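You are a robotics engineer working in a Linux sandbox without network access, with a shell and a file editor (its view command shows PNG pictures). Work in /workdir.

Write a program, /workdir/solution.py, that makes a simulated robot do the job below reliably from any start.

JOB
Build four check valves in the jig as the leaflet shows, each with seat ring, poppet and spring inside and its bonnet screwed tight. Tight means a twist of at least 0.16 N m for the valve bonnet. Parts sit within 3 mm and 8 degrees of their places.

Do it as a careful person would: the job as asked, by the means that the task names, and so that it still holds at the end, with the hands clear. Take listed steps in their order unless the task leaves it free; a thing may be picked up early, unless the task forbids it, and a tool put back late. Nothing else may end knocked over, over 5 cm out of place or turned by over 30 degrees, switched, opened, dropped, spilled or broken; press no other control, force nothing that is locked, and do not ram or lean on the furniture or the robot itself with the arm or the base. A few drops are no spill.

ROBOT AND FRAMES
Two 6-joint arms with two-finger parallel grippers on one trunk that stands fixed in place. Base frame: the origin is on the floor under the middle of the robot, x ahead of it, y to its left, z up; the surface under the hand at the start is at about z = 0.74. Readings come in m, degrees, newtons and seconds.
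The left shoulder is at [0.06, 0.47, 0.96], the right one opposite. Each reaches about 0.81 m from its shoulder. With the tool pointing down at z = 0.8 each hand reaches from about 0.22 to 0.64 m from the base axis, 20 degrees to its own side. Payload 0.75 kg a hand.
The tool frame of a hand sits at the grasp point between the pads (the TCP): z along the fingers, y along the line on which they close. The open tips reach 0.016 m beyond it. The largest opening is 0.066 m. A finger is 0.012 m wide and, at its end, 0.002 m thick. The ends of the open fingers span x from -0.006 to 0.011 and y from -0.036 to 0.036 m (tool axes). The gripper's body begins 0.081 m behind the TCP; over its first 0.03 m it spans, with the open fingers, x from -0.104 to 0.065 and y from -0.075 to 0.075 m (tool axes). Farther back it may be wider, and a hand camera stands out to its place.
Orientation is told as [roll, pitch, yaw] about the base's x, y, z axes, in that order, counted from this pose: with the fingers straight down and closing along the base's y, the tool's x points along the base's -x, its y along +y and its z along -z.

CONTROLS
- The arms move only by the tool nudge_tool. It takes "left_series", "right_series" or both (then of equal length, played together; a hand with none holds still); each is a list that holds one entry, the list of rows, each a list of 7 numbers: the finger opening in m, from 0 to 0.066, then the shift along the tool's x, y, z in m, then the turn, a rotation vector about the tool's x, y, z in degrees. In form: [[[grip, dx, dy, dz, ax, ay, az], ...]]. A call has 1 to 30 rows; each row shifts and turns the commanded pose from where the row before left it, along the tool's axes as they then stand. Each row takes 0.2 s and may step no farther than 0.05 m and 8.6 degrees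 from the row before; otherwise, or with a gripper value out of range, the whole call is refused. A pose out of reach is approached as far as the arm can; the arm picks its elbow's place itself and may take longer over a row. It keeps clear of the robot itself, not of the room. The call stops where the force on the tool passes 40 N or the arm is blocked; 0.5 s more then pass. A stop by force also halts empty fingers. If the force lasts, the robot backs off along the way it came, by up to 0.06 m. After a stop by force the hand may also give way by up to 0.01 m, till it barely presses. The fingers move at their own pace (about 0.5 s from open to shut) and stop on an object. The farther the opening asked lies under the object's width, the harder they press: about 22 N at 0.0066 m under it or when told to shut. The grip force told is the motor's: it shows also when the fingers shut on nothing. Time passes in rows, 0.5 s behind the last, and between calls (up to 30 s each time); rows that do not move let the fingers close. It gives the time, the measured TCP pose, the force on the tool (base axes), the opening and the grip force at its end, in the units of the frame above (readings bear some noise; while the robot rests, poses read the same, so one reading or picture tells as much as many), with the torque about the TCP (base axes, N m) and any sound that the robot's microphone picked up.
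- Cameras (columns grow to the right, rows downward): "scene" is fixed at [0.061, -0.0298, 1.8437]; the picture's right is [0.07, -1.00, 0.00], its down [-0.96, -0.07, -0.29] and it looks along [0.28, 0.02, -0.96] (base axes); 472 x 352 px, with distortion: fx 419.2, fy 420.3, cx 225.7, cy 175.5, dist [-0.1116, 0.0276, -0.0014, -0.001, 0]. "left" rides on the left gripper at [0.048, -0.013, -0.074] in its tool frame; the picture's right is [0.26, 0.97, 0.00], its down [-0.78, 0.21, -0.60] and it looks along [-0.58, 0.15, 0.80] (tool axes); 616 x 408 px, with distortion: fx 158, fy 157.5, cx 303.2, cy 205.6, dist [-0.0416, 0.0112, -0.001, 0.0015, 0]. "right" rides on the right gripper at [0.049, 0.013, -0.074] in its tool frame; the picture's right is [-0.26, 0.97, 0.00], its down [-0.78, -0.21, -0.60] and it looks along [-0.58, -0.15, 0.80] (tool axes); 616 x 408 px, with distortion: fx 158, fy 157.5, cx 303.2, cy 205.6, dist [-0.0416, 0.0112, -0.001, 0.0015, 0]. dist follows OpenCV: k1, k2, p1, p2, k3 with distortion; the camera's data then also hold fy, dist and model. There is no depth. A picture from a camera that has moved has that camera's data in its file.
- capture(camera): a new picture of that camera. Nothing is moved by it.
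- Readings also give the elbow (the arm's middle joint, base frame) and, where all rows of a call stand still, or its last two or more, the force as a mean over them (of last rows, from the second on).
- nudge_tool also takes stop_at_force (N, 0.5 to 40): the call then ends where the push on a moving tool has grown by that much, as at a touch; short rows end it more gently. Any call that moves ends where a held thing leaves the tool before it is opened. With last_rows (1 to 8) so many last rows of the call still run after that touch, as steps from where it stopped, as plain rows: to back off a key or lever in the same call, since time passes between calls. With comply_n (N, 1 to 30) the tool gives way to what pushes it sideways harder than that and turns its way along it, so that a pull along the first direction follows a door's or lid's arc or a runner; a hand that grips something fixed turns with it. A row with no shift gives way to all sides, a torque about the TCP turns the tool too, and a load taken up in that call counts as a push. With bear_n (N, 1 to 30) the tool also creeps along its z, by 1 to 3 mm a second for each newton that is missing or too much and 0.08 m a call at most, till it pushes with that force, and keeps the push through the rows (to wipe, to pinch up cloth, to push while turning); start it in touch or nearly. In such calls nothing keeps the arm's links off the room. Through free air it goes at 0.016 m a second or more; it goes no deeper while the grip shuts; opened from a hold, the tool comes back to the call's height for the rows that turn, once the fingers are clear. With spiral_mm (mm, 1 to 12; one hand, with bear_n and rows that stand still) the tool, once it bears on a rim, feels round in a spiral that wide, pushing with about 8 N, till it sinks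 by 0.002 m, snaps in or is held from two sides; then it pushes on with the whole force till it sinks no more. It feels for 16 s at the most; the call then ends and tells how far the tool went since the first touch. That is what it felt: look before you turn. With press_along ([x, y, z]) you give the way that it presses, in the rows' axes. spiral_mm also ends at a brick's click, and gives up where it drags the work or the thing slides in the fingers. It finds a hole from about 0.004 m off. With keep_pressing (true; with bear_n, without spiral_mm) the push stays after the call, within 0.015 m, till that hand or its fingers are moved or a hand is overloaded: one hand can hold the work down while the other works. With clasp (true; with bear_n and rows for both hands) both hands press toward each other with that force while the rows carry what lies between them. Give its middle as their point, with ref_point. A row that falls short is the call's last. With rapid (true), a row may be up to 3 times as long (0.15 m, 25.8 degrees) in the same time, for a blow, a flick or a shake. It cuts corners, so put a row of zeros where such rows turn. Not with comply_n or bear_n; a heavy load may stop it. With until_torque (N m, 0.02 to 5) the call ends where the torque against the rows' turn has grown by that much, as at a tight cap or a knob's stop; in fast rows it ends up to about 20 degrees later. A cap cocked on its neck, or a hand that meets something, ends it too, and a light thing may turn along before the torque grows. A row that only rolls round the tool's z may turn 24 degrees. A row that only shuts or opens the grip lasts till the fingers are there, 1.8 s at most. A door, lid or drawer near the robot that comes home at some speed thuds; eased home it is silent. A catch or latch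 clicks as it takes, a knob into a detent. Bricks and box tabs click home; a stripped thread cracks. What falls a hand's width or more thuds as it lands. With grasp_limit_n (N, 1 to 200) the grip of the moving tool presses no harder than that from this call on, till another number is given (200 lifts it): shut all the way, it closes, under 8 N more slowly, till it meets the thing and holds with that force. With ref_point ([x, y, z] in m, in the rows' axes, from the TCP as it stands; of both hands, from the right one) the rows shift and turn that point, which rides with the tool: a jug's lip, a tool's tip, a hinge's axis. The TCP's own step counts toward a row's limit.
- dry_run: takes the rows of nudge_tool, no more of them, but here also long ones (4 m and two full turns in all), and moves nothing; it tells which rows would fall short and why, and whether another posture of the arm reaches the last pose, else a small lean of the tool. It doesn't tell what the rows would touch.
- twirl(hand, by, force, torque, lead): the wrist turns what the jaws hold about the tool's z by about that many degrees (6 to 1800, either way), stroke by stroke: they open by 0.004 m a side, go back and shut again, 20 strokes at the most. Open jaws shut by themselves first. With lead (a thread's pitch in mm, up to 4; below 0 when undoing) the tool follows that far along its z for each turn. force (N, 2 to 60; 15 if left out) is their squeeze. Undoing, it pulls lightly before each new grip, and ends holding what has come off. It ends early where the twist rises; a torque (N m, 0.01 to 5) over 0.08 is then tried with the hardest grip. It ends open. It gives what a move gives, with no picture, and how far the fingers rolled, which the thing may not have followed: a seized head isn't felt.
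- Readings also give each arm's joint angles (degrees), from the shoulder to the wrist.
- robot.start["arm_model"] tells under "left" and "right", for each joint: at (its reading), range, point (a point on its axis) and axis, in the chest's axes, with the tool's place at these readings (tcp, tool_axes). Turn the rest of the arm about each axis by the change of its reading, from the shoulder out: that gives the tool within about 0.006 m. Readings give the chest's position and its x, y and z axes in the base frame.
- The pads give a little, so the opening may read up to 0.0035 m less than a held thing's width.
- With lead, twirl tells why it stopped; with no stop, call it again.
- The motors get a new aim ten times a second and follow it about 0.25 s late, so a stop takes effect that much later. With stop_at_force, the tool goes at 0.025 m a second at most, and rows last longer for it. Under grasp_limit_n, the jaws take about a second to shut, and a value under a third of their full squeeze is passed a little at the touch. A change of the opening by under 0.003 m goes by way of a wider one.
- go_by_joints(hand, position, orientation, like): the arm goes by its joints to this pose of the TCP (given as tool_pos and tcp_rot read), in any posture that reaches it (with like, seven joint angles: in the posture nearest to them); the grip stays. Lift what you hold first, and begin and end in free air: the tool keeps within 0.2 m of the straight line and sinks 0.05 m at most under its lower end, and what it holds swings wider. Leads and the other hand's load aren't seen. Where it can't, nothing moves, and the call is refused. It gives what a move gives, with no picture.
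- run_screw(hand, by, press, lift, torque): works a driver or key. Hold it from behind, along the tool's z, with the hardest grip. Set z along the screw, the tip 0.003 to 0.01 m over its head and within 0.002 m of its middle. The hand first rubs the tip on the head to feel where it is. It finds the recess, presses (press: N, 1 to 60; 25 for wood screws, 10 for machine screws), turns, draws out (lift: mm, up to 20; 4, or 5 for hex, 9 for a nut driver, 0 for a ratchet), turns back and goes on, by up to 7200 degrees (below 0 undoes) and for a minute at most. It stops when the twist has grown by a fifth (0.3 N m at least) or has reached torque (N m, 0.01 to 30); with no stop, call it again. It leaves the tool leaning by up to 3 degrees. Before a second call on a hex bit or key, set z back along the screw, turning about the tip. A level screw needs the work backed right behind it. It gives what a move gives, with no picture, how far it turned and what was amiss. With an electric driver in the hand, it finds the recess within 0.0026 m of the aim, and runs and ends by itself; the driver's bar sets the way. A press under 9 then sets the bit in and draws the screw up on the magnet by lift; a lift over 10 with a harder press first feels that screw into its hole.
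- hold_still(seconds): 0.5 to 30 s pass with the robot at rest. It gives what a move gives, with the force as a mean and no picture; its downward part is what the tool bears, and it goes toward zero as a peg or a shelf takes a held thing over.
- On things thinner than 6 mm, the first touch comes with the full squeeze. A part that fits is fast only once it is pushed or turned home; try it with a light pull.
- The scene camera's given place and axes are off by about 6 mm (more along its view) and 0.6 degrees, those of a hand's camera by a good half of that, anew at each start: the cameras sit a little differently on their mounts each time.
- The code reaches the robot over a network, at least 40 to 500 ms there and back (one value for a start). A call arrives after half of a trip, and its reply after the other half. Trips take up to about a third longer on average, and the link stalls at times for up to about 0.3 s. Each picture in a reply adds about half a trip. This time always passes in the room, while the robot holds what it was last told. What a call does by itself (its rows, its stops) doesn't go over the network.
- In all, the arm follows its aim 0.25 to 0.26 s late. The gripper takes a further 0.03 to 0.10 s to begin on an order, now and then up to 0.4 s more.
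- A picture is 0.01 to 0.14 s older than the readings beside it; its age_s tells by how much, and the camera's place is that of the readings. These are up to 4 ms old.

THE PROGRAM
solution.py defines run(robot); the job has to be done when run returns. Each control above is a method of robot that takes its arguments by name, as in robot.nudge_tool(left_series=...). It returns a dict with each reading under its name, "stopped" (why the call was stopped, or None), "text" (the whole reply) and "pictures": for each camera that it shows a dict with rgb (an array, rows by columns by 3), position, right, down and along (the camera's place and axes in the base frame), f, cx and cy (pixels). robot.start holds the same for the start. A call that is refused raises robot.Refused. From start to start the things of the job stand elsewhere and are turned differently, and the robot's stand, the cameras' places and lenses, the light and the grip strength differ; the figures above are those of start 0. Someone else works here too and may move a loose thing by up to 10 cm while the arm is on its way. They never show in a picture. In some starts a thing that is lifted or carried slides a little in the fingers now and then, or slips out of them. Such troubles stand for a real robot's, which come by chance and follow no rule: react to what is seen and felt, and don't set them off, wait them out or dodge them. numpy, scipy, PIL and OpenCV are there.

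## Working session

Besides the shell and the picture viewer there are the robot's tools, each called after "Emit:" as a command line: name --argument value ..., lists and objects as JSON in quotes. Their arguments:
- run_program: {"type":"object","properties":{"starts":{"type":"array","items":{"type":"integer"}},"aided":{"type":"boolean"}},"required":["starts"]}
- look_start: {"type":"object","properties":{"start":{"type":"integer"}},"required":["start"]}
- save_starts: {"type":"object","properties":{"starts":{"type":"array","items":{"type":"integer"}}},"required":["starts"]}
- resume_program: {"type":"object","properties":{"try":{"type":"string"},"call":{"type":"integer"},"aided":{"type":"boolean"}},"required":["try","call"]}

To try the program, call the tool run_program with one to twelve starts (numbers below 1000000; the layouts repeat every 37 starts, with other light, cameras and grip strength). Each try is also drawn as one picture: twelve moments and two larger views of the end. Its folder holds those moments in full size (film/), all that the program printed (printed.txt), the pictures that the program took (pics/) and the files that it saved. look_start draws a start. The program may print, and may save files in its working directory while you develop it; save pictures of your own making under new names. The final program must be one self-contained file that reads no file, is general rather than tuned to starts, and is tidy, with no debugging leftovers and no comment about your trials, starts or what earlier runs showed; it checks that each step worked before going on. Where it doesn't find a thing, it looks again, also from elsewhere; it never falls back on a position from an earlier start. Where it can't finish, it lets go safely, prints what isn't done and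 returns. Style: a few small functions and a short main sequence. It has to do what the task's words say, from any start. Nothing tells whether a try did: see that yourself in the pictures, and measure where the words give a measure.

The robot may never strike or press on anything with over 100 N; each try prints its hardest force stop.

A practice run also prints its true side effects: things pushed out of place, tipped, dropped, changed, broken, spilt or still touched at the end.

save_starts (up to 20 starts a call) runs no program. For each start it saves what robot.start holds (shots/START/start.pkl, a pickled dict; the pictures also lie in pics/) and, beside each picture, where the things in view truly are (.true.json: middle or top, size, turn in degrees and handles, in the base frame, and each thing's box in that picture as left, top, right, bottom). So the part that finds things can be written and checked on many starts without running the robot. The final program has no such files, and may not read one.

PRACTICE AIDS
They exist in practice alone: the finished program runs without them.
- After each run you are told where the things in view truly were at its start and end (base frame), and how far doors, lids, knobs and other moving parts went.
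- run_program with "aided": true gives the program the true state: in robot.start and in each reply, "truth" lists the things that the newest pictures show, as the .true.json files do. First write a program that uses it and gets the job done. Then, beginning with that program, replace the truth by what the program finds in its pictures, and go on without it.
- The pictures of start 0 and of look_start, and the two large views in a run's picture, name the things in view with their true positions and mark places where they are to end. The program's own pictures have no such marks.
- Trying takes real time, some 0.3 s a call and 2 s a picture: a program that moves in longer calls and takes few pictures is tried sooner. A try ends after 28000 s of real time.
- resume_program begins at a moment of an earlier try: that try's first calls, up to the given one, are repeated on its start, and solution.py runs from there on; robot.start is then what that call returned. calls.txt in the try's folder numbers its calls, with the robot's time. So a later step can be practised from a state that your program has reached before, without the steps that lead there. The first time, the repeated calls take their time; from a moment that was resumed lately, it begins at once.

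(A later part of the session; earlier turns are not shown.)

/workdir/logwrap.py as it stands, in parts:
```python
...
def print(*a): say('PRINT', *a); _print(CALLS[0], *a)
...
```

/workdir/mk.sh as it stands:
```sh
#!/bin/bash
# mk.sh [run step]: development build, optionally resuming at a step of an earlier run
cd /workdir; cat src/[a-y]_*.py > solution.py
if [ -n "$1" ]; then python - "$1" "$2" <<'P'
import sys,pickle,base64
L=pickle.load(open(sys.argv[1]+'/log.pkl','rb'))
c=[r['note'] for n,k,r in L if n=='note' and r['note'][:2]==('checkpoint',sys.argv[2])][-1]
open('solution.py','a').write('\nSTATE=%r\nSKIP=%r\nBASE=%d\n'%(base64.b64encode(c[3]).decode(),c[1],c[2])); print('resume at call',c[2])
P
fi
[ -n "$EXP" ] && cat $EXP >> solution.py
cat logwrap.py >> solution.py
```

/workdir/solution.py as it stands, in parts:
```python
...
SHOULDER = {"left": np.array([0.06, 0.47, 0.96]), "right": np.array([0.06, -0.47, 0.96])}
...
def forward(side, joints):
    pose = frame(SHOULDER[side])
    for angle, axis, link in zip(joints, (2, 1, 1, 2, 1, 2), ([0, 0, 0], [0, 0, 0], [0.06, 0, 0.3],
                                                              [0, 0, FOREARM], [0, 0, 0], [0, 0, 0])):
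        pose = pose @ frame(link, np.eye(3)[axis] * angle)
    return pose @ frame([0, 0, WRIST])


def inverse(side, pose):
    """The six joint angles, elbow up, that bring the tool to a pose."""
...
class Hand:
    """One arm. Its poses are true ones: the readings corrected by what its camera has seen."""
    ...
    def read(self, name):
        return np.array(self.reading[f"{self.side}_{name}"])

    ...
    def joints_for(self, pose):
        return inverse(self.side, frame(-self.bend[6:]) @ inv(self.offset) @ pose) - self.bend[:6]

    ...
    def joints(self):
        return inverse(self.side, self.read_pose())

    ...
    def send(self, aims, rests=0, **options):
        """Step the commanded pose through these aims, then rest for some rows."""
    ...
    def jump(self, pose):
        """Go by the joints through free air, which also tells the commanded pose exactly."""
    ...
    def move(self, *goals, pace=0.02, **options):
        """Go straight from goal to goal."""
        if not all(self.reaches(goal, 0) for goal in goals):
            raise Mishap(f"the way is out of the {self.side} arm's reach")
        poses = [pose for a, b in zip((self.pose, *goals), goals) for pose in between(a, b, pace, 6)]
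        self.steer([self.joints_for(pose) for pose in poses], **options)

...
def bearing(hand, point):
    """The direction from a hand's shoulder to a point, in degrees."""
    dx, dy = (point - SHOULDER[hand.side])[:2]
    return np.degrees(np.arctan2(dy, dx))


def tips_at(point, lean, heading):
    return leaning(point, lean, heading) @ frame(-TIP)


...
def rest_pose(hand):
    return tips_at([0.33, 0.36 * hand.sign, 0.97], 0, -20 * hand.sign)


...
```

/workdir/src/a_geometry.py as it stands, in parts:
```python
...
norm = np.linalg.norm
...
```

```bash
cd /workdir; cat src/g_*.py
```

```text
# ---------------------------------------------------------------- looking round and planning

def set_up(hands):
    """Calibrate both arms at the jig."""
    for _ in range(3):
        sightings = []
        try:
            for hand in hands:
                hand.bend = np.zeros(9)
                hand.jump(rest_pose(hand))
            for hand in hands:
                jig = calibrate(hand, sightings)
                hand.move(rest_pose(hand), pace=0.04)
            return Bench(hands, jig)
        except Mishap as mishap:
            print("trying again:", mishap)
    raise Stuck("the arms could not be calibrated at the jig")


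def survey(bench):
    """Look over the whole bench with both hands and list the loose parts anew; look from elsewhere if some are short."""
    found = []
    for ahead, aside in ((0, 0), (-0.05, 0.09), (0.02, -0.07)):
        for hand in bench.hands:
            bench.travel(hand, rest_pose(hand))
            hand.grip = 0
            for x, y, lean, heading in ((0.33, 0.36, 8, 0), (0.33, 0.1, 8, -10), (0.48, 0.1, 25, -20), (0.47, 0.36, 15, 0), (0.6, 0.36, 24, 0)):
                hand.move(tips_at([x + ahead, (y + aside) * hand.sign, 0.94], lean, heading * hand.sign), rests=1, pace=0.03)
                found += detect(hand.look())
        bench.loose = []
        bench.notice(apart(found))
        if all(bench.missing(kind) <= 0 for kind in KINDS):
            return


def looking_at(hand, point):
    """The most upright pose with the fingertips at a point, or as near to it as the arm gets."""
    while True:
        for lean in LEANS:
            pose = tips_at(point, lean, bearing(hand, point))
            if hand.reaches(pose):
                return pose
        point = point + 0.02 * unit(rest_pose(hand)[:3, 3] - point)


def search(bench, hand, point):
    """Look from close by for a part that has come to lie near a point, and then everywhere."""
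    hand.grip = 0
    for ahead, aside in ((0, 0), (-0.07, 0.05), (-0.04, -0.08), (0.05, 0)):
        spot = np.array([np.clip(point[0] + ahead, 0.28, bench.jig[0, 3] + 0.08), point[1] + aside, TABLE + 0.14])
        if any(bench.missing(kind) > 0 for kind in KINDS):
            bench.travel(hand, looking_at(hand, spot))
            bench.notice(detect(hand.look()))
    if any(bench.missing(kind) > 0 for kind in KINDS):
        survey(bench)


def free_spot(bench, hand, lean, kind):
    """A roomy place on the table where this hand can stand a part, as near as may be to the front of the jig."""
    spots = table_grid((bench.jig[0, 3] - 0.18, -0.4), (bench.jig[0, 3] + 0.04, 0.4), TABLE)[::8, ::8].reshape(-1, 3)
    room = bench.gaps(spots, np.vstack([bench.blocks(), TRAY_WALLS]))[0].min(1)
    for spot in spots[np.argsort(0.15 * norm(spots - bench.jig[:3, 3] + [0.12, 0, 0], axis=1) - np.minimum(room, 0.045))]:
        if (hand.reaches(tips_at(spot + 0.01 * UP, lean, bearing(hand, spot)), 1.5)
                and bench.costs(hand, spot + kind.grip_height * UP, lean, kind.opening, ()).min() < 8):
            break
    return frame(spot)


def plan(bench, parts, n=None):
    """The least awkward way to bring one of these parts to nest n, or else to a free spot.

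    Gives hand, part, lean, the heading to take it, the place and the heading to put it; or None."""
    options = []
    for hand, lean in itertools.product(bench.hands, LEANS):
        put = None
        for part in parts:
            kind = part.kind
            take = bench.costs(hand, part.grip_point, lean, kind.opening, [part])
            for its_hand, pose, heading in bench.failures:
                take += (apart_by(pose, part.pose) < 15 * MM) * (1 + 4 * (its_hand is hand) * (np.abs(HEADINGS - heading) < 25))
            if np.isfinite(take).any() and put is None:
                place = free_spot(bench, hand, lean, kind) if n is None else bench.nests[n] @ frame(kind.release * UP)
                put = bench.costs(hand, at(place, kind.grip_height * UP), lean, kind.opening, () if n is None else bench.valves[n])
            if put is not None:
                cost = take[:, None] + put + lean / (7 if kind is RING else 15) + np.abs(HEADINGS[:, None] - HEADINGS) / 200
                if kind is BODY and n is not None:
                    cost[np.abs(sixth(HEADINGS[:, None] - yaw_of(part.pose) - HEADINGS + yaw_of(place))) > 2.5] = np.inf
                if kind is BONNET:
                    cost[np.abs(sixth(HEADINGS - yaw_of(part.pose) + 30)) > 2.5] = np.inf
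                i, j = np.unravel_index(cost.argmin(), cost.shape)
                options.append((cost[i, j], hand, part, lean, HEADINGS[i], place, HEADINGS[j]))
    cost, *best = min(options, key=first, default=[np.inf])
    return best if np.isfinite(cost) else None


# ---------------------------------------------------------------- taking a part and setting it down

STILL, SQUEEZED, SLID = ((0, 0),) * 3, ((-3.5, 3.5), (-1, 1), (0, 0)), ((0, 0), (0, 0), (-10, 1))


def sight_loose(view, part, doubt, least=0.4):
    """Refine a standing part's pose, given its doubt in mm."""
    shifts = box_points((-doubt, doubt), (-doubt, doubt), (-0.7 * doubt, 0.7 * doubt), doubt)
    guesses = turned(part.kind, part.pose) + [frame(shift) @ part.pose for shift in shifts]
    pose, share = locate(view, part.kind, guesses, [doubt, doubt, doubt, 0, 0, 15 * part.kind.six_sided])
    if share < least:
        raise Mishap(f"the {part.kind.name} is no longer where it was")
    part.pose = pose


def approach(bench, hand, part, lean, heading):
    """Hover over a part, see it and its neighbours anew, and give the heading to grip it with."""
    kind, hand.grip = part.kind, part.kind.opening
    bench.travel(hand, tips_at(part.pose[:3, 3] + (kind.height + 0.04) * UP, lean, heading))
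    view = hand.look()
    found = detect(view)
    bench.notice([row for row in found if row[0] > 0.84])
    bench.loose.remove(part)
    bench.phantoms.append(part)
    part.pose = next((pose for _, its_kind, pose in found if its_kind is kind and apart_by(pose, part.pose) < 20 * MM), part.pose)
    sight_loose(view, part, 3.5, 0.52)
    bench.phantoms.pop()
    heading += sixth(yaw_of(part.pose) + 30 - heading) * (kind is BONNET)
    if np.isinf(bench.costs(hand, part.grip_point, lean, hand.grip - 4 * MM, ())[np.abs(HEADINGS - heading) < 7]).all():
        bench.loose.append(part)
        raise Mishap(f"there is no longer room to grip the {kind.name} from this side")
    return heading


def pick(bench, hand, part, lean, heading):
    """Close in on a part by sight, grip it, and see how it sits in the fingers."""
    kind = part.kind
    heading = approach(bench, hand, part, lean, heading)
    hand.move(tips_at(part.pose[:3, 3] + (kind.height + 0.012) * UP, lean, heading), rests=1)
    sight_loose(hand.look(), part, 3)
    for attempt in range(4):
        hand.settle(tips_at(part.grip_point, lean, heading), 1.3 * MM, (0.6 if kind is RING else 1.2) * MM)
        sight_loose(hand.look(), part, 1.5)
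        if (np.abs(at(hand.pose, TIP) - part.grip_point) < np.array([1.6, 1.6, 1 if kind is RING else 2]) * MM).all():
            break
    else:
        raise Mishap(f"the fingers do not get down round the {kind.name}")
    hand.set_grip(0)
    if abs(hand.read("gripper_width") - kind.grip_width) > 2.5 * MM:
        raise Mishap(f"the {kind.name} was not gripped")
    hand.load, hand.origin = Part(kind, inv(hand.pose) @ part.pose), (frame(part.pose[:3, 3]), heading)
    hand.load.pose[1, 3] -= hand.load.grip_point[1]
    sight_load(hand, hand.look(), shifts=SQUEEZED)


def sight_load(hand, view, covers=(), shifts=STILL):
    """Refine the load's pose, trying shifts within these bounds (mm out, aside and up); then hide it in the view."""
    kind, tool = hand.load.kind, view.pose @ inv(hand.mount)
    if hand.read("gripper_width") < 4 * MM:
        raise Mishap(f"the {kind.name} has slipped out")
    shifts = at(frame(turn=np.radians(heading_of(tool)) * UP), box_points(*shifts, 0.4))
    guess = best_shifted(view, kind, tool @ hand.load.pose, shifts)
    pose, share = track(view, kind, guess, [0.7, 0.7, 0.7, 2, 2, 3 * kind.six_sided], covers)
    if share < 0.5 and kind.six_sided:
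        tipped = [tool @ frame(TIP, [0, tilt, 0]) @ frame(-TIP) @ inv(tool) @ guess for tilt in np.radians([0, -7, 7, -14, 14])]
        pose, share = locate(view, kind, tipped + turned(kind, guess), [1, 1, 1, 4, 4, 12], covers)
    hand.load.pose = inv(tool) @ pose
    view.hide(at(pose, kind.shape.points))
    return share


def holding_over(hand, place, height, heading, keyed=False):
    """The tool's pose with the load upright at this height over a place; a keyed load keeps its flats in line."""
    turn = heading - heading_of(place @ inv(hand.load.pose))
    return place @ frame(height * UP, np.radians(turn - keyed * sixth(turn)) * UP) @ inv(hand.load.pose)


def load_over(hand, place):
    return at(inv(place) @ hand.pose, hand.load.pose[:3, 3])


def lower(hand, place, height, heading, keyed=False, wiggle=0):
    """Lower the load by small steps until its foot is at this height over a place, or rests on something."""
    stalls = 0
    for _ in range(20):
        before = load_over(hand, place)[2]
        if before < height + 0.7 * MM or stalls == 3:
            break
        hand.move(holding_over(hand, place, max(before - (3 + stalls) * MM, height - MM), heading, keyed), learn=0, sinking=True)
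        if wiggle and stalls and before - load_over(hand, place)[2] < 0.6 * MM and before > height + 2.5 * MM:
            hand.wiggle(wiggle + stalls * MM)
        stalls = stalls + 1 if before - load_over(hand, place)[2] < 0.6 * MM else 0


def let_go(hand):
    """Ease off, open and rise."""
    kind, hand.load = hand.load.kind, None
    hand.steer([hand.joints], learn=0)
    hand.set_grip(kind.opening)
    hand.rise(kind.height - kind.grip_height + 0.03)


def set_down(bench, hand, place, heading):
    """Stand the load on the table, or just beside that place if something else has come to stand there."""
    bench.travel(hand, holding_over(hand, place, 60 * MM, heading))
    view = hand.look()
    sight_load(hand, view, shifts=SLID)
    bench.notice([row for row in detect(view) if row[0] > 0.84])
    if any(apart_by(part.pose, place) < part.kind.radius + hand.load.kind.radius + 4 * MM for part in bench.loose):
        place = free_spot(bench, hand, lean_of(hand.pose), hand.load.kind)
        bench.travel(hand, holding_over(hand, place, 60 * MM, heading))
    hand.move(holding_over(hand, place, 14 * MM, heading), rests=1)
    sight_load(hand, hand.look(), shifts=SLID)
    lower(hand, place, -6 * MM, heading)
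    bench.loose.append(Part(hand.load.kind, frame(place[:3, 3], np.radians(yaw_of(hand.pose @ hand.load.pose)) * UP)))
    let_go(hand)


# ---------------------------------------------------------------- putting a part in its valve

def covers_of(bench, n, count=None):
    return [(NEST, bench.nests[n])] + [(part.kind.shape, part.pose) for part in bench.valves[n][:count]]


def look_at_jig(bench, hand):
    """Take a picture, and correct the arm's readings by where it shows the jig."""
    view = hand.look()
    plain = view.hidden.copy()
    for part in bench.parts:
        view.hide(at(part.pose, part.kind.shape.points))
    if hand.load:
        view.hide(at(hand.load.pose, hand.load.kind.shape.points), inv(hand.mount))
    seen, _, share = track_jig(view, inv(view.pose) @ bench.jig, (5, 3, 2, 1.5))
    if share < 0.45:
        raise Mishap("the jig is not where it was")
    hand.offset = bench.jig @ inv(view.pose @ seen) @ hand.offset
    view.pose, view.hidden = bench.jig @ inv(seen), plain
    return view


def sight_target(bench, hand, n, slid=False):
    """Look at the load and at what it is to go in or on. Gives the pose, on the nest's floor, to centre it on."""
    view, place = look_at_jig(bench, hand), bench.nests[n].copy()
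    if sight_load(hand, view, covers_of(bench, n), SLID if slid else STILL) < 0.3 and slid:
        raise Mishap(f"the {hand.load.kind.name} is not seen in the fingers")
    if bench.valves[n]:
        index = 2 if hand.load.kind is SPRING else 0
        guide = bench.valves[n][index]
        pose, share = track(view, guide.kind, guide.pose, [1, 1, 0.5, 0, 0, 2 * guide.kind.six_sided], covers_of(bench, n, index))
        place[:2, 3] = (pose if share > 0.35 else guide.pose)[:2, 3]
    return place


def insert(bench, hand, n, heading):
    """Carry the load to a nest, feel it in, and let go once it is seen to be inside."""
    kind, keyed = hand.load.kind, hand.load.kind is BODY
    bench.travel(hand, holding_over(hand, bench.nests[n], kind.entry + 14 * MM, heading, keyed))
    place = sight_target(bench, hand, n, slid=True)
    for _ in range(6):
        hand.move(holding_over(hand, place, kind.entry + 5 * MM, heading, keyed), rests=1)
        place = sight_target(bench, hand, n)
        hand.settle(holding_over(hand, place, kind.entry + 2.5 * MM, heading, keyed), 0.6 * MM, 1.5 * MM, 10)
        lower(hand, place, kind.release, heading, keyed, 3 * MM)
        miss = load_over(hand, sight_target(bench, hand, n))
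        if miss[2] < (kind.entry + kind.release) / 2 + MM and norm(miss[:2]) < 2.2 * MM:
            return let_go(hand)
    raise Mishap(f"the {kind.name} does not go in")


def sight_placed(bench, hand, kind, n, heights):
    """Look for a part on top of valve n at one of these heights. Gives its pose, or None."""
    view, covers = look_at_jig(bench, hand), covers_of(bench, n, KINDS.index(kind))
    guesses = [pose for height in heights for pose in turned(kind, bench.nests[n] @ frame(height * UP))]
    pose, share = locate(view, kind, guesses, [1, 1, 2, 0, 0, 15 * kind.six_sided], covers)
    return pose if share > (0.4 if kind.six_sided else 0.3) else None


def confirm(bench, hand, kind, n):
    """See that a part rests in its place; if it is not seen, look from above, and then whether it has gone astray."""
    seat = bench.nests[n] @ frame(kind.seat * UP)
    pose = sight_placed(bench, hand, kind, n, [kind.seat])
    if pose is None:
        bench.travel(hand, looking_at(hand, seat[:3, 3] + [0.01, 0, 0.075]))
        pose = sight_placed(bench, hand, kind, n, [kind.seat])
    if pose is None:
        search(bench, hand, seat[:3, 3])
        if bench.missing(kind) <= 0:
            raise Mishap(f"the {kind.name} has not stayed in the valve")
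    bench.valves[n].append(Part(kind, seat if pose is None else pose))


def empty(bench, hand):
    """Get a hand into free air, with its load stood back where it came from."""
    width = hand.read("gripper_width")
    if width < 4 * MM:
        hand.load = None
    elif hand.grip == 0 and not hand.load:
        hand.set_grip(min(OPEN, width + 14 * MM))
    if hand.adrift or hand.pose[2, 3] < TABLE + 0.1:
        hand.rise(0.03)
    if hand.load:
        set_down(bench, hand, *hand.origin)


def recover(bench):
    """Empty the hands, and find whatever has gone astray."""
    for hand in bench.hands:
        empty(bench, hand)
    hand = min(bench.hands, key=lambda hand: hand.pose[2, 3])
    search(bench, hand, at(hand.pose, TIP))


def persist(bench, step, *details):
    """Do a step, and after a mishap clear up and begin it again."""
    for attempt in range(12):
        try:
            if attempt:
                recover(bench)
            return step(bench, *details)
        except Mishap as mishap:
            trouble = mishap
            print("trying again:", mishap)
    raise Stuck(str(trouble))


def bring(bench, parts, n=None):
    """Put one of these parts in valve n, or else on a free spot. False if there is no way to."""
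    way = plan(bench, parts, n)
    if way:
        hand, part, lean, take, place, put = way
        bench.failures.append((hand, part.pose, take))
        pick(bench, hand, part, lean, take)
        if n is None:
            set_down(bench, hand, place, put)
        else:
            insert(bench, hand, n, put)
            confirm(bench, hand, part.kind, n)
        bench.failures.pop()
    return bool(way)


def clear_behind_jig(bench):
    """Fetch the parts from between the jig and the leaflet, where built valves would bar the way."""
    for _ in range(8):
        behind = [part for part in bench.loose if (np.abs(at(inv(bench.station), part.pose[:3, 3])[:2] - (0.1, 0)) < (0.06, 0.135)).all()]
        if not any(bring(bench, [part]) for part in behind):
            return


def fit(bench, kind, n):
    """Bring a part of this kind into valve n, by way of a free spot if no one hand reaches both."""
    for turn in range(1, 6):
        if bring(bench, bench.of_kind(kind), n):
            return
        if turn == 3 or not bring(bench, bench.of_kind(kind)):
            survey(bench)
    raise Stuck(f"no {kind.name} is to be found within reach")


# ---------------------------------------------------------------- screwing a bonnet tight

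WIDE, TIGHT_HEIGHT, TIGHT_TWIST = 0.05, 28 * MM, 0.35


def plan_strokes(bench, n):
    """The hand, lean and middle heading with most room for strokes of a sixth of a turn."""
    options = []
    for hand in bench.hands:
        for lean in LEANS:
            costs = bench.costs(hand, at(bench.nests[n], 44 * MM * UP), lean, WIDE, bench.valves[n])
            worst = np.max([np.roll(costs, k) for k in range(-6, 7)], 0) + lean / 15
            options.append((worst.min(), hand, lean, HEADINGS[worst.argmin()]))
    cost, *best = min(options, key=first)
    if np.isinf(cost):
        raise Stuck("there is no room to turn the bonnet")
    return best


def twist(hand):
    return hand.read("moment") @ hand.pose[:3, 2]


def screw(bench, n):
    """Turn a bonnet clockwise stroke by stroke until it is felt to be tight and seen to be down."""
    hand, lean, middle = plan_strokes(bench, n)
    bonnet = bench.valves[n][-1]

    def arc(start, end, height=44 * MM):
        return [tips_at(np.r_[bonnet.pose[:2, 3], PLATE + height], lean, heading)
                for heading in np.linspace(start, end, 2 + int(abs(end - start) / 5))]

    def sight():
        pose = sight_placed(bench, hand, BONNET, n, [30.5 * MM, TIGHT_HEIGHT, BONNET.seat])
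        if pose is None:
            raise Mishap("the bonnet is not seen on its valve")
        bonnet.pose = pose

    hand.grip = WIDE
    bench.travel(hand, arc(middle, middle, 0.095)[0])
    sight()
    start = middle + sixth(yaw_of(bonnet.pose) + 30 - middle)
    hand.move(*arc(middle, start, 0.085))
    for stroke in range(30):
        hand.settle(arc(start, start)[0], MM, MM, 4)
        if stroke % 6 == 0:
            look_at_jig(bench, hand)
            hand.settle(arc(start, start)[0], MM, MM, 4)
        hand.set_grip(0)
        try:
            hand.move(*arc(start, middle - 30)[1:], learn=0.3, rests=2, until_torque=0.25)
        except Stopped:
            pivot = frame(bonnet.pose[:3, 3] + hand.aim[:3, 3] - hand.pose[:3, 3])
            for _ in range(3):
                if twist(hand) > -TIGHT_TWIST:
                    hand.send([pivot @ frame(turn=np.radians(-3) * UP) @ inv(pivot) @ hand.aim], rests=3)
        felt = -twist(hand)
        hand.set_grip(WIDE)
        if felt > TIGHT_TWIST or hand.adrift:
            break
        start = middle + 30
        hand.move(*arc(middle - 30, start)[1:])
    hand.rise(0.05)
    sight()
    if felt < TIGHT_TWIST or bonnet.pose[2, 3] > PLATE + TIGHT_HEIGHT + 2 * MM:
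        raise Mishap("the bonnet is not yet tight")
    bench.tight.add(n)


# ---------------------------------------------------------------- the job

def build(bench):
    """Follow the leaflet: one kind of part after the other, each for all four valves."""
    persist(bench, survey)
    persist(bench, clear_behind_jig)
    for kind, n in itertools.product(KINDS, np.argsort([abs(nest[1, 3]) for nest in bench.nests])):
        persist(bench, fit, kind, n)
        if kind is BONNET:
            persist(bench, screw, n)


def park(bench):
    for hand in bench.hands:
        empty(bench, hand)
        bench.travel(hand, rest_pose(hand))


def run(robot):
    hands, bench = [Hand(robot, side) for side in SHOULDER], None
    try:
        bench = set_up(hands)
        build(bench)
    except Stuck as reason:
        print("stopped:", reason)
        print("not done:", bench.unfinished() if bench else "all four valves")
    try:
        if bench:
            persist(bench, park)
    except Stuck as reason:
        print("the hands could not be parked:", reason)
```

```bash
cd /workdir; cat logwrap.py; cat devlib.py; cat t41.py t56.py ed.py; ls runs | tail -30; du -sh runs; df -h /workdir | tail -1
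```

```text
import pickle, base64, io, sys, time, traceback
np.set_printoptions(precision=4, suppress=True, linewidth=200)
LOG = []; CALLS = [globals().get('BASE', 0)]; TXT = open('log.txt', 'w'); RB = []; _print = print
def mm(p): return (np.asarray(p)*1e3).round(1)
def say(*a): _print(CALLS[0], *a, file=TXT, flush=True)
def print(*a): say('PRINT', *a); _print(CALLS[0], *a)
def note(*a): LOG.append(('note', {}, {'note': a}))
class Logged:
    def __init__(s, r):
        s.r = r; s.start = r.start; s.Refused = r.Refused; LOG.append(('start', {}, r.start)); s.truth = r.start.get('truth'); RB.append(s)
    def __getattr__(s, n):
        def f(**k):
            r = getattr(s.r, n)(**k); CALLS[0] += 1; keep = dict(r, call=CALLS[0]); s.truth = r.get('truth', s.truth)
            keep['pictures'] = {c: dict(p, rgb=None) for c, p in r.get('pictures', {}).items()}
            LOG.append((n, k, keep))
            odd = [l for l in r['text'].split('\n') if not l.startswith(('left', 'right', 'chest', 'time', 'truth', 'stops so', 'stopped'))] if n != 'capture' else []
            if odd or r['stopped']: say('   !', n, r['stopped'], str(odd)[:300])
            return r
        return f
def tr(name, p):
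    T = [t for t in RB[0].truth or [] if name in t['name']]
    if not T: return ''
    t = min(T, key=lambda t: norm(np.array(t['centre'])-p))
    return 'T%s z%s tilt %s yaw %s' % (mm(np.array(t['centre'][:2])-p[:2]), mm(np.array(t['foot_top_z'])-PLATE), t['tilt'], t['yaw'])
def checkpoint(name, B, *more):
    keep = [(h.robot, h.reading) for h in B.hands]
    for h in B.hands: h.robot = h.reading = None
    class P(pickle.Pickler):
        def persistent_id(s, o): return o.name if isinstance(o, Kind) else '#'+o.__name__ if isinstance(o, type) and globals().get(o.__name__) is o and 'scipy' not in o.__module__ else None
    f = io.BytesIO(); P(f).dump((B, *more)); note('checkpoint', name, CALLS[0], f.getvalue())
    for h, k in zip(B.hands, keep): h.robot, h.reading = k
def restore(robot):
    class U(pickle.Unpickler):
        def persistent_load(s, o): return globals()[o[1:]] if o[0]=='#' else [k for k in KINDS if k.name == o][0]
    x = U(io.BytesIO(base64.b64decode(STATE))).load()
    for h in x[0].hands: h.robot, h.reading = robot, robot.start; h.__dict__.setdefault('posture', [50, 15, 0, 80, 0, 84, 50]); h.__dict__.setdefault('origin', None); h.__dict__.setdefault('trim', np.zeros(6))
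    x[0].__dict__.setdefault('tight', set()); x[0].__dict__.setdefault('failures', []); x[0].__dict__.setdefault('phantoms', [])
    return x
def hook(name, before=None, after=None, owner=None):
    f = getattr(owner, name) if owner else globals().get(name)
    if f is None: return
    def g(*a, **k):
        if before: before(*a, **k)
        r = f(*a, **k)
        if after: after(r, *a, **k)
        return r
    if owner: setattr(owner, name, g)
    else: globals()[name] = g
def _desc(p): return '%s yaw %.1f tilt %.1f' % (mm(p[:3,3]), yaw_of(p), np.degrees(np.arccos(min(1, p[2,2]))))
LAST = {}
def _tracked(r, view, kind, pose, *a, **k): note('fit', kind.name, inv(view.pose)@r[0], r[1]); LAST['share'] = r[1]
_track = track; _locate = locate
def track(view, kind, *a, **k):
    r = _track(view, kind, *a, **k)
    if not LAST.get('multi'): _tracked(r, view, kind, None)
    return r
def locate(view, kind, *a, **k):
    LAST['multi'] = True; r = _locate(view, kind, *a, **k); LAST['multi'] = False; _tracked(r, view, kind, None)
    return r
hook('track_jig', after=lambda r, *a, **k: (note('jig', r[0], r[2]), LAST.update(jig=r[2])))
hook('look', after=lambda v, h: note('view', h.side, v.pose, h.mount, v.opening), owner=Hand)
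hook('survey', after=lambda r, B, *a: say('survey', [(p.kind.name[:3], *mm(p.pose[:2,3]).round().astype(int).tolist()) for p in B.loose], [sum(p.kind is k for p in B.loose) for k in KINDS]))
hook('pick', lambda B, h, p, *a: say(' pick', p.kind.name, h.side, a, _desc(p.pose)),
     lambda r, B, h, p, *a: say('   gripped', mm(h.read('gripper_width')), h.read('grasp_force'), mm(p.grip_point-TIP)))
hook('sight_loose', after=lambda r, v, p, *a: say('   loose', _desc(p.pose), '%.2f' % LAST['share'], tr(p.kind.name, p.pose[:3,3])))
def _load0(h, *a, **k): LAST['load'] = h.load.pose.copy()
def _load1(r, h, *a, **k):
    d = vector(inv(LAST['load'])@h.load.pose); w = h.pose@h.load.pose
    say('   load', mm(h.load.grip_point-TIP), 'change', mm(d[:3]), np.degrees(d[3:]).round(1), '%.2f' % r, 'w', mm(h.read('gripper_width')), tr(h.load.kind.name, w[:3,3]))
hook('sight_load', _load0, _load1)
hook('sight_target', after=lambda r, B, h, n, *a, **k: say('   target', mm(r[:2,3]-B.nests[n][:2,3]), '%.2f' % LAST['share'], 'jig %.2f' % LAST['jig'], 'off', mm(at(h.offset, r[:3,3])-r[:3,3]), 'AT', mm(load_over(h, r))))
hook('insert', lambda B, h, n, hd: say(' insert', n, hd))
hook('set_down', lambda B, h, p, *a: say(' set_down', mm(p[:3,3]), a))
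hook('lower', lambda h, p, *a: say('   lower from', mm(load_over(h, p))), lambda r, h, p, *a: say('   lowered to', mm(load_over(h, p)), h.read('force')))
hook('wiggle', after=lambda r, h, *a: say('     wiggled', a, mm(at(h.pose, TIP)), h.read('force')), before=lambda h, *a: say('     wiggle', mm(at(h.pose, TIP)), h.read('force')), owner=Hand)
hook('settle', before=lambda h, *a, **k: LAST.update(c=CALLS[0]), after=lambda r, h, g, *a, **k: CALLS[0]-LAST['c'] > 4 and say('     settle', r, CALLS[0]-LAST['c'], mm(at(h.pose, TIP)-at(g, TIP))), owner=Hand)
hook('confirm', after=lambda r, B, h, k, n: say('   CONFIRM', k.name, n, _desc(inv(B.nests[n])@B.valves[n][-1].pose), '%.2f' % LAST['share'], tr(k.name, B.nests[n][:3,3]+.03*UP)))
hook('sight_placed', after=lambda r, B, h, k, n, *a: say('   placed', k.name, n, r is not None and _desc(inv(B.nests[n])@r), '%.2f' % LAST['share']))
hook('plan_strokes', after=lambda r, B, n: say(' strokes', n, r[0].side, r[1:]))
hook('twist', after=lambda r, h: say('   twist %.2f' % r, 'w', mm(h.read('gripper_width')), 'hd %.1f' % heading_of(h.pose)))
DONE = []
_persist = persist
def persist(B, step, *d):
    key = ' '.join([step.__name__]+[getattr(x, 'name', str(x)) for x in d])
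    if globals().get('SKIP') and not DONE and key != SKIP: return
    if globals().get('STOP') and key.startswith(STOP): raise KeyboardInterrupt
    DONE.append(key); say('STEP', key, 't=%.0f' % max(h.reading['time_s'] for h in B.hands)); checkpoint(key, B)
    return _persist(B, step, *d)
if globals().get('SKIP'):
    set_up = lambda hands: restore(RB[0])[0]
    _init = Hand.__init__
    Hand.__init__ = lambda s, *a: None
_run = run
def run(robot):
    t = time.time()
    try: _run(Logged(robot))
    except KeyboardInterrupt: pass
    except Exception:
        say(traceback.format_exc()); raise
    finally:
        pickle.dump(LOG, open('log.pkl', 'wb')); say('END real %.0f s' % (time.time()-t))
import glob,pickle,json,sys,time
for _f in sorted(glob.glob('/workdir/src/[a-y]_*.py')): exec(compile(open(_f).read(),_f,'exec'))
np.set_printoptions(precision=4,suppress=True,linewidth=200)
def mm(p): return (np.asarray(p)*1e3).round(1)
def save(n,im): cv2.imwrite(n,np.clip(im[...,::-1] if im.ndim==3 else im,0,255).astype(np.uint8))
def draw(view,items,sc=3,crop=None,gamma=1,r=4):
    rgb=view.rgb if crop is None else cv2.getRectSubPix(view.rgb,(crop[2],crop[3]),(crop[0]+(crop[2]-1)/2,crop[1]+(crop[3]-1)/2))
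    o=np.array([0,0] if crop is None else crop[:2])
    im=np.clip(cv2.resize(255*(rgb/255)**gamma,None,fx=sc,fy=sc,interpolation=cv2.INTER_CUBIC),0,255).astype(np.uint8)
    for uv,col in items:
        for p in np.reshape(uv,(-1,2)):
            if np.abs(p).max()<2000: cv2.circle(im,tuple(np.round(((p-o+.5)*sc-.5)*4).astype(int).tolist()),r,col,-1,cv2.LINE_AA,2)
    return im
def tile(ims,n):
    h=max(i.shape[0] for i in ims); w=max(i.shape[1] for i in ims)
    ims=[np.pad(i,((0,h-i.shape[0]),(0,w-i.shape[1]),(0,0))) for i in ims]; ims+=[ims[0]*0]*(-len(ims)%n)
    return np.vstack([np.hstack(ims[i:i+n]) for i in range(0,len(ims),n)])
def label(im,t):
    im=np.ascontiguousarray(im); cv2.putText(im,t,(3,13),0,.45,(0,0,0),3); cv2.putText(im,t,(3,13),0,.45,(255,255,0),1); return im
KN={k.name:k for k in KINDS}
class Fake:
    def __init__(s,start): s.start=start
def run_dir(r): return r if '/' in r else glob.glob('/workdir/runs/'+('%03d_start%s'%(int(r.split(':')[0]),r.split(':')[1])))[0]
_C={}
def load_log(run):
    run=run_dir(run)
    if run not in _C: _C.clear(); _C[run]=pickle.load(open(run+'/log.pkl','rb'))
    return _C[run]
def views(run,want=None):
    L=load_log(run); reading=None
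    cs=[r['call'] for n,k,r in L if n=='capture']; files=dict(zip(cs,sorted(glob.glob(run_dir(run)+'/pics/*.png'),key=lambda f:int(f.split('/')[-1].split('_')[0]))[-len(cs):]))
    for i,(n,k,r) in enumerate(L):
        if 'left_tool_pos' in r: reading=r
        if n=='capture' and (want is None or r['call'] in want):
            ns=[]
            for m,_,q in L[i+1:i+200]:
                if m!='note': break
                ns.append(q['note'])
            p=r['pictures'][k['camera']]; vn=[x for x in ns if x[0]=='view']
            if not vn: continue
            _,side,pose,mount,opening=vn[0]; v=View(dict(p,rgb=cv2.imdecode(p['rgb'],1) if p['rgb'] is not None else cv2.imread(files[r['call']])[...,::-1].copy()),pose); v.picture=p
            v.side,v.mount,v.opening,v.notes,v.call,v.truth,v.reading=side,mount,opening,ns,r['call'],r.get('truth'),reading
            Hand.hide_fingers(v,v); yield v
def overlay(v):
    it=[]; best={}
    for n in v.notes:
        if n[0]=='fit' and (n[1] not in best or n[3]>best[n[1]][3]-.03): best[n[1]]=n
        if n[0]=='jig': it.append((v.pixel(jig_edges(v,n[1])[:,:3],n[1]),(0,0,255)))
    for n in best.values():
        e,o=KN[n[1]].shape.seen_from(inv(n[2])[:3,3]); it.append((v.pixel(e[:,:3],n[2]),(255,0,0)))
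    return it
def state(run,key=None):
    import io
    class U(pickle.Unpickler):
        def persistent_load(s,o): return globals()[o[1:]] if o[0]=='#' else KN[o]
    c=[r['note'] for n,k,r in load_log(run) if n=='note' and r['note'][0]=='checkpoint' and key in (None,r['note'][1])][0]
    B=U(io.BytesIO(c[3])).load()[0]; rd=[r for n,k,r in load_log(run) if r.get('call',0)<=c[2] and 'left_tool_pos' in r][-1]
    for h in B.hands: h.reading=rd
    return B
def crops(items,mode='co',n=6):
    ims=[]
    for run,calls in items:
        for v in views(run,set(calls)):
            it=overlay(v) if 'o' in mode else []
            if 'f' in mode: im=draw(v,it,1,r=2)
            else:
                u=v.pixel(TIP,inv(v.mount)); im=draw(v,it,2.2,(int(u[0])-55,int(u[1])-100,110,130),r=3)
            ims.append(label(im,'%s %d %s'%(run,v.call,' '.join('%.2f'%n[-1] for n in v.notes if n[0] in('fit','jig'))[:30])))
    save('v/a.png',tile(ims,min(len(ims),n)))
def track_of(run,name,near,rad=.15):
    """print changes in the truth of things of this name"""
    seen={}
    for n,k,r in load_log(run):
        for t in r.get('truth') or []:
            if name in t['name'] and norm(np.array(t['centre'][:2])-near)<rad:
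                key=(tuple(np.round(np.array(t['centre'])/.003)),round(t['tilt']/10))
                if key not in seen: seen[key]=1; print(r.get('call'),n,mm(t['centre']),t['tilt'],t['yaw'])
def big(items,n=4,w=170,h=150,sc=2.0,ov=True):
    ims=[]
    for run,calls in items:
        for v in views(run,set(calls)):
            u=v.pixel(TIP,inv(v.mount)); ims.append(label(draw(v,overlay(v) if ov else [],sc,(int(u[0])-w//2,int(u[1])-h+35,w,h),r=3),'%s %d'%(run,v.call)))
    save('v/a.png',tile(ims,n))
from devlib import *
L=load_log(sys.argv[1]); a,b=map(int,sys.argv[2:4]); rb=Fake(dict(L[0][2]))
aims={}
def rp(r,s):
    p=frame(r[s+'_tool_pos']); p[:3,:3]=Rotation.from_euler('xyz',r[s+'_tcp_rot'],degrees=True).as_matrix()@FINGERS_DOWN; return p
for n,k,r in L[1:]:
    if n=='go_by_joints':
        s=k['hand']; aims[s]=frame(k['position']); aims[s][:3,:3]=Rotation.from_euler('xyz',k['orientation'],degrees=True).as_matrix()@FINGERS_DOWN; rows=[]
    elif n=='nudge_tool':
        s='left' if 'left_series' in k else 'right'; rows=k[s+'_series'][0]
        for w in rows: aims[s]=aims.get(s,np.eye(4))@frame(w[1:4],np.radians(w[4:]))
    else: continue
    if a<=r['call']<=b: print(r['call'],n[:2],s[0],len(rows),'aim',mm(aims[s][:3,3]),'at',mm(r[s+'_tool_pos']),'q',np.array(r[s+'_joint angles']),'dq',np.degrees(inverse(s,aims[s])-inverse(s,rp(r,s))).round(1),'F',np.array(r[s+'_force']).round(),(r['stopped'] or '')[:30])
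    if r['stopped']: aims[s]=rp(r,s)
from devlib import *
# path of the tip (true frame, relative to the start) during calls a..b
def path(run,a,b,key):
    B=state(run,key); L=load_log(run); p0=None
    for n,k,r in L:
        if a<=r.get('call',-1)<=b and 'left_tool_pos' in r:
            side=[s for s in('left','right') if s+'_series' in k] or [k.get('camera',k.get('hand'))]
            h=[h for h in B.hands if h.side==side[0]][0]; h.reading=r; p=at(h.pose,TIP); p0=p if p0 is None else p0
            rows=np.array(k[side[0]+'_series'][0]) if n=='nudge_tool' else np.zeros((0,7))
            print(r['call'],n[:5],len(rows),'cmd',mm(h.pose[:3,:3]@rows[:,1:4].sum(0)),'at',mm(p-p0),'z',mm(p[2]-PLATE),'F',h.read('force'),'w',mm(h.read('gripper_width')),r['stopped'] or '')
if __name__=='__main__':
    for x in sys.argv[1:]:
        run,a,b=x.split(','); print('==',x); path(run,int(a),int(b),'clear_behind_jig')
import os
def _p(f):
    for c in (f,'/workdir/'+f,'/workdir/src/'+f):
        if os.path.exists(c): return c
    raise FileNotFoundError(f)
def sub(f,a,b,n=1):
    f=_p(f); s=open(f).read(); assert a in s,(f,a); open(f,'w').write(s.replace(a,b,n))
def cut(f,a,b,new):
    """replace from the start of a up to (not including) b"""
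    f=_p(f); s=open(f).read(); i=s.index(a); j=s.index(b,i) if b else len(s); open(f,'w').write(s[:i]+new+s[j:])
017_start9
018_start9
019_start7
019_start9
020_start7
021_start7
022_start9
023_start7
024_start2
024_start7
024_start9
025_start7
026_start0
026_start1
026_start3
026_start4
026_start5
026_start6
027_start13
027_start14
027_start15
027_start16
027_start17
027_start18
027_start19
027_start20
027_start21
027_start22
027_start23
027_start24
3.7G	runs
/dev/vda        252G  5.3G   76G   7% /
```

View /workdir/start0/pics/000_scene.png

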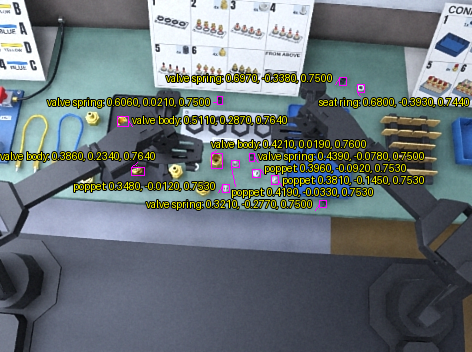

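```bash
cd /workdir; ls shots | wc -l; cat > t60.py <<'E'
import json,glob,numpy as np,collections
S={'l':np.array([.06,.47]),'r':np.array([.06,-.47])}
names=collections.Counter()
for n in range(37):
    T={}
    for f in glob.glob(f'shots/{n}/pics/*.true.json'):
        for t in json.load(open(f))['things']:
            T[(t['name'],tuple(np.round(t['centre'],2)))]=t
    for k in T: names[k[0]]+=1
    P=[t for t in T.values() if any(w in t['name'] for w in('body','seat','poppet','spring','bonnet'))]
    d=sorted([(round(min(np.linalg.norm(np.array(t['centre'][:2])-s) for s in S.values()),3),t['name'][-6:],t['centre'][:2]) for t in P],reverse=True)
    tr=[(t['name'],t['centre'][:2],t['yaw']) for t in T.values() if 'tray' in t['name'] or 'jig' in t['name'] or 'bin' in t['name']]
    print(n,len(P),d[:2],tr)
print(names)
E
python t60.py
```

```text
37
0 16 [(np.float64(0.707), 'spring', [0.606, 0.021]), (np.float64(0.657), 't ring', [0.688, -0.278])] []
1 16 [(np.float64(0.678), 'e body', [0.596, 0.054]), (np.float64(0.65), 't ring', [0.607, -0.118])] []
2 16 [(np.float64(0.638), 'poppet', [0.561, -0.075]), (np.float64(0.632), 'e body', [0.546, 0.066])] []
3 16 [(np.float64(0.721), 'e body', [0.76, 0.297]), (np.float64(0.716), 'spring', [0.615, -0.017])] []
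4 16 [(np.float64(0.691), 't ring', [0.606, -0.047]), (np.float64(0.684), 'spring', [0.743, -0.442])] []
5 16 [(np.float64(0.661), 'e body', [0.697, 0.295]), (np.float64(0.609), 'poppet', [0.581, -0.155])] []
6 16 [(np.float64(0.703), 'spring', [0.738, -0.284]), (np.float64(0.701), 'spring', [0.606, 0.03])] []
7 16 [(np.float64(0.569), 'poppet', [0.401, -0.014]), (np.float64(0.561), 'poppet', [0.603, -0.328])] []
8 16 [(np.float64(0.714), 'spring', [0.766, -0.361]), (np.float64(0.695), 'e body', [0.719, 0.25])] []
9 16 [(np.float64(0.715), 'e body', [0.613, -0.017]), (np.float64(0.571), 'spring', [0.545, -0.169])] []
10 16 [(np.float64(0.698), 't ring', [0.6, -0.028]), (np.float64(0.684), 't ring', [0.601, 0.051])] []
11 16 [(np.float64(0.664), 't ring', [0.555, 0.028]), (np.float64(0.634), 't ring', [0.549, -0.067])] []
12 16 [(np.float64(0.666), 'spring', [0.568, -0.039]), (np.float64(0.635), 'spring', [0.622, -0.174])] []
13 16 [(np.float64(0.672), 'spring', [0.694, -0.246]), (np.float64(0.63), 't ring', [0.547, 0.07])] []
14 16 [(np.float64(0.652), 'poppet', [0.546, 0.036]), (np.float64(0.592), 't ring', [0.546, 0.132])] []
15 16 [(np.float64(0.726), 'e body', [0.766, 0.3]), (np.float64(0.696), 'poppet', [0.749, -0.373])] []
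16 16 [(np.float64(0.674), 'e body', [0.552, 0.009]), (np.float64(0.612), 'poppet', [0.657, -0.337])] []
17 16 [(np.float64(0.662), 'poppet', [0.701, -0.304]), (np.float64(0.655), 't ring', [0.6, 0.1])] []
18 16 [(np.float64(0.613), 'poppet', [0.564, -0.121]), (np.float64(0.588), 't ring', [0.648, -0.46])] []
19 16 [(np.float64(0.611), 'spring', [0.596, -0.176]), (np.float64(0.589), 'poppet', [0.451, 0.029])] []
20 16 [(np.float64(0.649), 't ring', [0.552, 0.047]), (np.float64(0.601), 'e body', [0.646, 0.337])] []
21 16 [(np.float64(0.695), 'poppet', [0.612, -0.048]), (np.float64(0.637), 't ring', [0.656, -0.246])] []
22 16 [(np.float64(0.698), 'e body', [0.605, -0.034]), (np.float64(0.68), 'poppet', [0.695, -0.227])] []
23 16 [(np.float64(0.719), 't ring', [0.763, -0.319]), (np.float64(0.67), 't ring', [0.712, -0.316])] []
24 16 [(np.float64(0.691), 'poppet', [0.603, -0.042]), (np.float64(0.665), 't ring', [0.597, 0.078])] []
25 16 [(np.float64(0.666), 'spring', [0.677, -0.218]), (np.float64(0.629), 'e body', [0.68, 0.365])] []
26 16 [(np.float64(0.66), 't ring', [0.597, -0.087]), (np.float64(0.581), 'poppet', [0.412, 0.008])] []
27 16 [(np.float64(0.638), 'e body', [0.542, 0.052]), (np.float64(0.619), 'poppet', [0.658, -0.311])] []
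28 16 [(np.float64(0.634), 'e body', [0.553, 0.072]), (np.float64(0.618), 'spring', [0.545, -0.087])] []
29 16 [(np.float64(0.66), 't ring', [0.561, -0.041]), (np.float64(0.66), 'poppet', [0.541, 0.018])] []
30 16 [(np.float64(0.702), 'poppet', [0.717, -0.223]), (np.float64(0.661), 'e body', [0.717, 0.401])] []
31 16 [(np.float64(0.688), 't ring', [0.609, -0.056]), (np.float64(0.659), 'poppet', [0.603, -0.096])] []
32 16 [(np.float64(0.669), 't ring', [0.704, -0.289]), (np.float64(0.669), 'poppet', [0.557, -0.022])] []
33 16 [(np.float64(0.668), 'e body', [0.6, -0.076]), (np.float64(0.596), 'poppet', [0.447, 0.017])] []
34 16 [(np.float64(0.677), 'poppet', [0.594, -0.054]), (np.float64(0.654), 't ring', [0.695, -0.315])] []
35 16 [(np.float64(0.682), 'spring', [0.738, -0.396]), (np.float64(0.626), 't ring', [0.597, -0.149])] []
36 16 [(np.float64(0.707), 'spring', [0.6, 0.014]), (np.float64(0.585), 't ring', [0.62, -0.301])] []
Counter({'seat ring': 148, 'poppet': 148, 'valve body': 147, 'valve spring': 147, 'valve bonnet': 2})
```

```bash
cd /workdir; tail -3 runs/027_start13/log.txt; grep -c . runs/027_start13/calls.txt; ls runs/027_start13/pics | grep -c png; grep STEP runs/027_start13/log.txt | awk '{printf "%s %s %s %s | ", $1,$3,$4,$NF}'; echo; grep -H "slipped\|not seen in the fingers" runs/02[4-7]*/log.txt | cut -c1-120; for r in runs/027*; do echo $r $(tail -1 $r/log.txt) $(grep -c PRINT $r/log.txt); done; sed -n '/fit poppet 1/,/STEP fit poppet [023]/p' runs/027_start13/log.txt | head -30
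```

```text
1351    placed bonnet 0 [-0.1  0.5 29.3] yaw 47.5 tilt 0.0 0.74
1351 STEP park t=2837
1357 END real 3429 s
1357
256
32 g t=64 t=64 | 114 clear_behind_jig t=228 t=228 | 176 fit body t=351 | 208 fit body t=415 | 239 fit body t=476 | 270 fit body t=540 | 299 fit seat t=593 | 334 fit seat t=660 | 360 fit seat t=703 | 391 fit seat t=765 | 421 fit poppet t=816 | 448 fit poppet t=864 | 478 fit poppet t=917 | 506 fit poppet t=972 | 542 fit spring t=1041 | 570 fit spring t=1092 | 596 fit spring t=1138 | 624 fit spring t=1195 | 653 fit bonnet t=1249 | 681 screw 2 t=1303 | 821 fit bonnet t=1634 | 854 screw 1 t=1698 | 992 fit bonnet t=2032 | 1026 screw 3 t=2096 | 1166 fit bonnet t=2419 | 1227 screw 0 t=2539 | 1351 park t=2837 t=2837 | 
runs/027_start14/log.txt:410 PRINT trying again: the seat ring has slipped out
runs/027_start16/log.txt:312 PRINT trying again: the seat ring has slipped out
runs/027_start18/log.txt:866 PRINT trying again: the bonnet is not seen in the fingers
runs/027_start13 1357 END real 3429 s 1
runs/027_start14 931 END real 2027 s 5
runs/027_start15 784 END real 1582 s 6
runs/027_start16 835 END real 1743 s 4
runs/027_start17 1208 END real 2269 s 20
runs/027_start18 875 END real 2043 s 35
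runs/027_start19 1102 END real 2356 s 14
runs/027_start20 920 END real 1920 s 3
runs/027_start21 1056 END real 2109 s 6
runs/027_start22 826 END real 1696 s 15
runs/027_start23 896 END real 1952 s 16
runs/027_start24 2279 END real 5803 s 7
448 STEP fit poppet 1 t=864
448  pick poppet right (10, np.int64(35)) [ 493.4 -220.7  742. ] yaw 0.0 tilt 0.0
451    loose [ 492.  -220.6  742.5] yaw -0.0 tilt 0.0 0.75 T[4.  4.6] z[-8. 18.] tilt 0 yaw 127.0
453    loose [ 491.  -220.9  745.3] yaw -0.0 tilt 0.0 0.83 T[5.  4.9] z[-8. 18.] tilt 0 yaw 127.0
455    loose [ 490.8 -221.   744.8] yaw -0.0 tilt 0.0 0.89 T[5.2 5. ] z[-8. 18.] tilt 0 yaw 127.0
457    load [ 0.7 -0.2 -0.1] change [-0.2 -0.3 -0. ] [ 0.2  0.  -0. ] 0.89 w 8.7 T[5.5 5. ] z[-8. 18.] tilt 0 yaw 127.0
457    gripped 8.7 23.5 [ 485.3 -221.   744.8]
457  insert 1 40
461    load [ 0.7 -0.2 -0.3] change [-0.1 -0.   0.2] [0. 0. 0.] 0.76 w 8.7 T[2.8 4.4] z[55. 82.] tilt 1 yaw 132.0
461    target [0.3 0.8] 0.63 jig 0.92 off [0.6 0.5 0.7] AT [ 1.  -2.4 57.5]
463    load [ 0.7 -0.1 -0.3] change [ 0.   0.1 -0. ] [ 0.1 -0.1 -0. ] 0.75 w 8.7 T[3.2 4.3] z[41. 67.] tilt 0 yaw 132.0
463    target [0.3 0.6] 0.64 jig 0.90 off [0.5 0.2 0.7] AT [-0.8  1.1 42.9]
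469      settle True 6 [0.2 0.2 0.1]
469    lower from [ 0.2 -0.2 42.6]
473    lowered to [-0.3  0.4 29.9] [3.5 3.6 4. ]
474    load [ 0.6 -0.1 -0.3] change [ 0.2 -0.1  0. ] [-0.5 -0.6 -0. ] 0.43 w 8.7 T[3.  5.2] z[27. 55.] tilt 4 yaw 132.0
474    target [0.8 1. ] 0.57 jig 0.91 off [ 0.8 -0.1  0.7] AT [-1.   0.4 29.9]
478    placed poppet 1 [ 0.3 -0.2 23.1] yaw 0.0 tilt 0.0 0.60
478    CONFIRM poppet 1 [ 0.3 -0.2 23.1] yaw 0.0 tilt 0.0 0.60 T[1.5 5.1] z[22. 48.] tilt 0 yaw 133.0
478 STEP fit poppet 3 t=917
```

```bash
cd /workdir; cat > e14.py <<'E'

def run(robot):
    hands = [Hand(robot, side) for side in SHOULDER]
    out = []
    for h, p in zip(hands, ((0.5, 0.05, 30), (0.52, -0.12, 12))):
        h.jump(rest_pose(h))
        pose = tips_at([p[0], p[1], 0.86], p[2], bearing(h, np.array([p[0], p[1], 0])) + 20)
        h.move(pose, rests=2)
        q0 = h.joints_for(pose)
        step = np.radians([0.08, 0.3, 0.15, 0.1, 0.1, 0.1])
        seq = list(range(1, 9)) + list(range(7, -13, -1)) + list(range(-11, 9))
        base = inverse(h.side, h.aim)
        for k in seq:
            h.send([forward(h.side, base + k * step)], 0)
            a = h.joints.copy(); t = h.reading['time_s']
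            if k % 4 == 0:
                h.send([], 3)
            out.append((h.side, k, np.degrees(inverse(h.side, h.aim) - q0), np.degrees(a - q0), np.degrees(h.joints - q0), h.read('force')))
        h.move(rest_pose(h))
    pickle.dump(out, open('out.pkl', 'wb'))
E
EXP=e14.py ./mk.sh; python -c "import ast;ast.parse(open('solution.py').read())"
```

```text
(no output)
```

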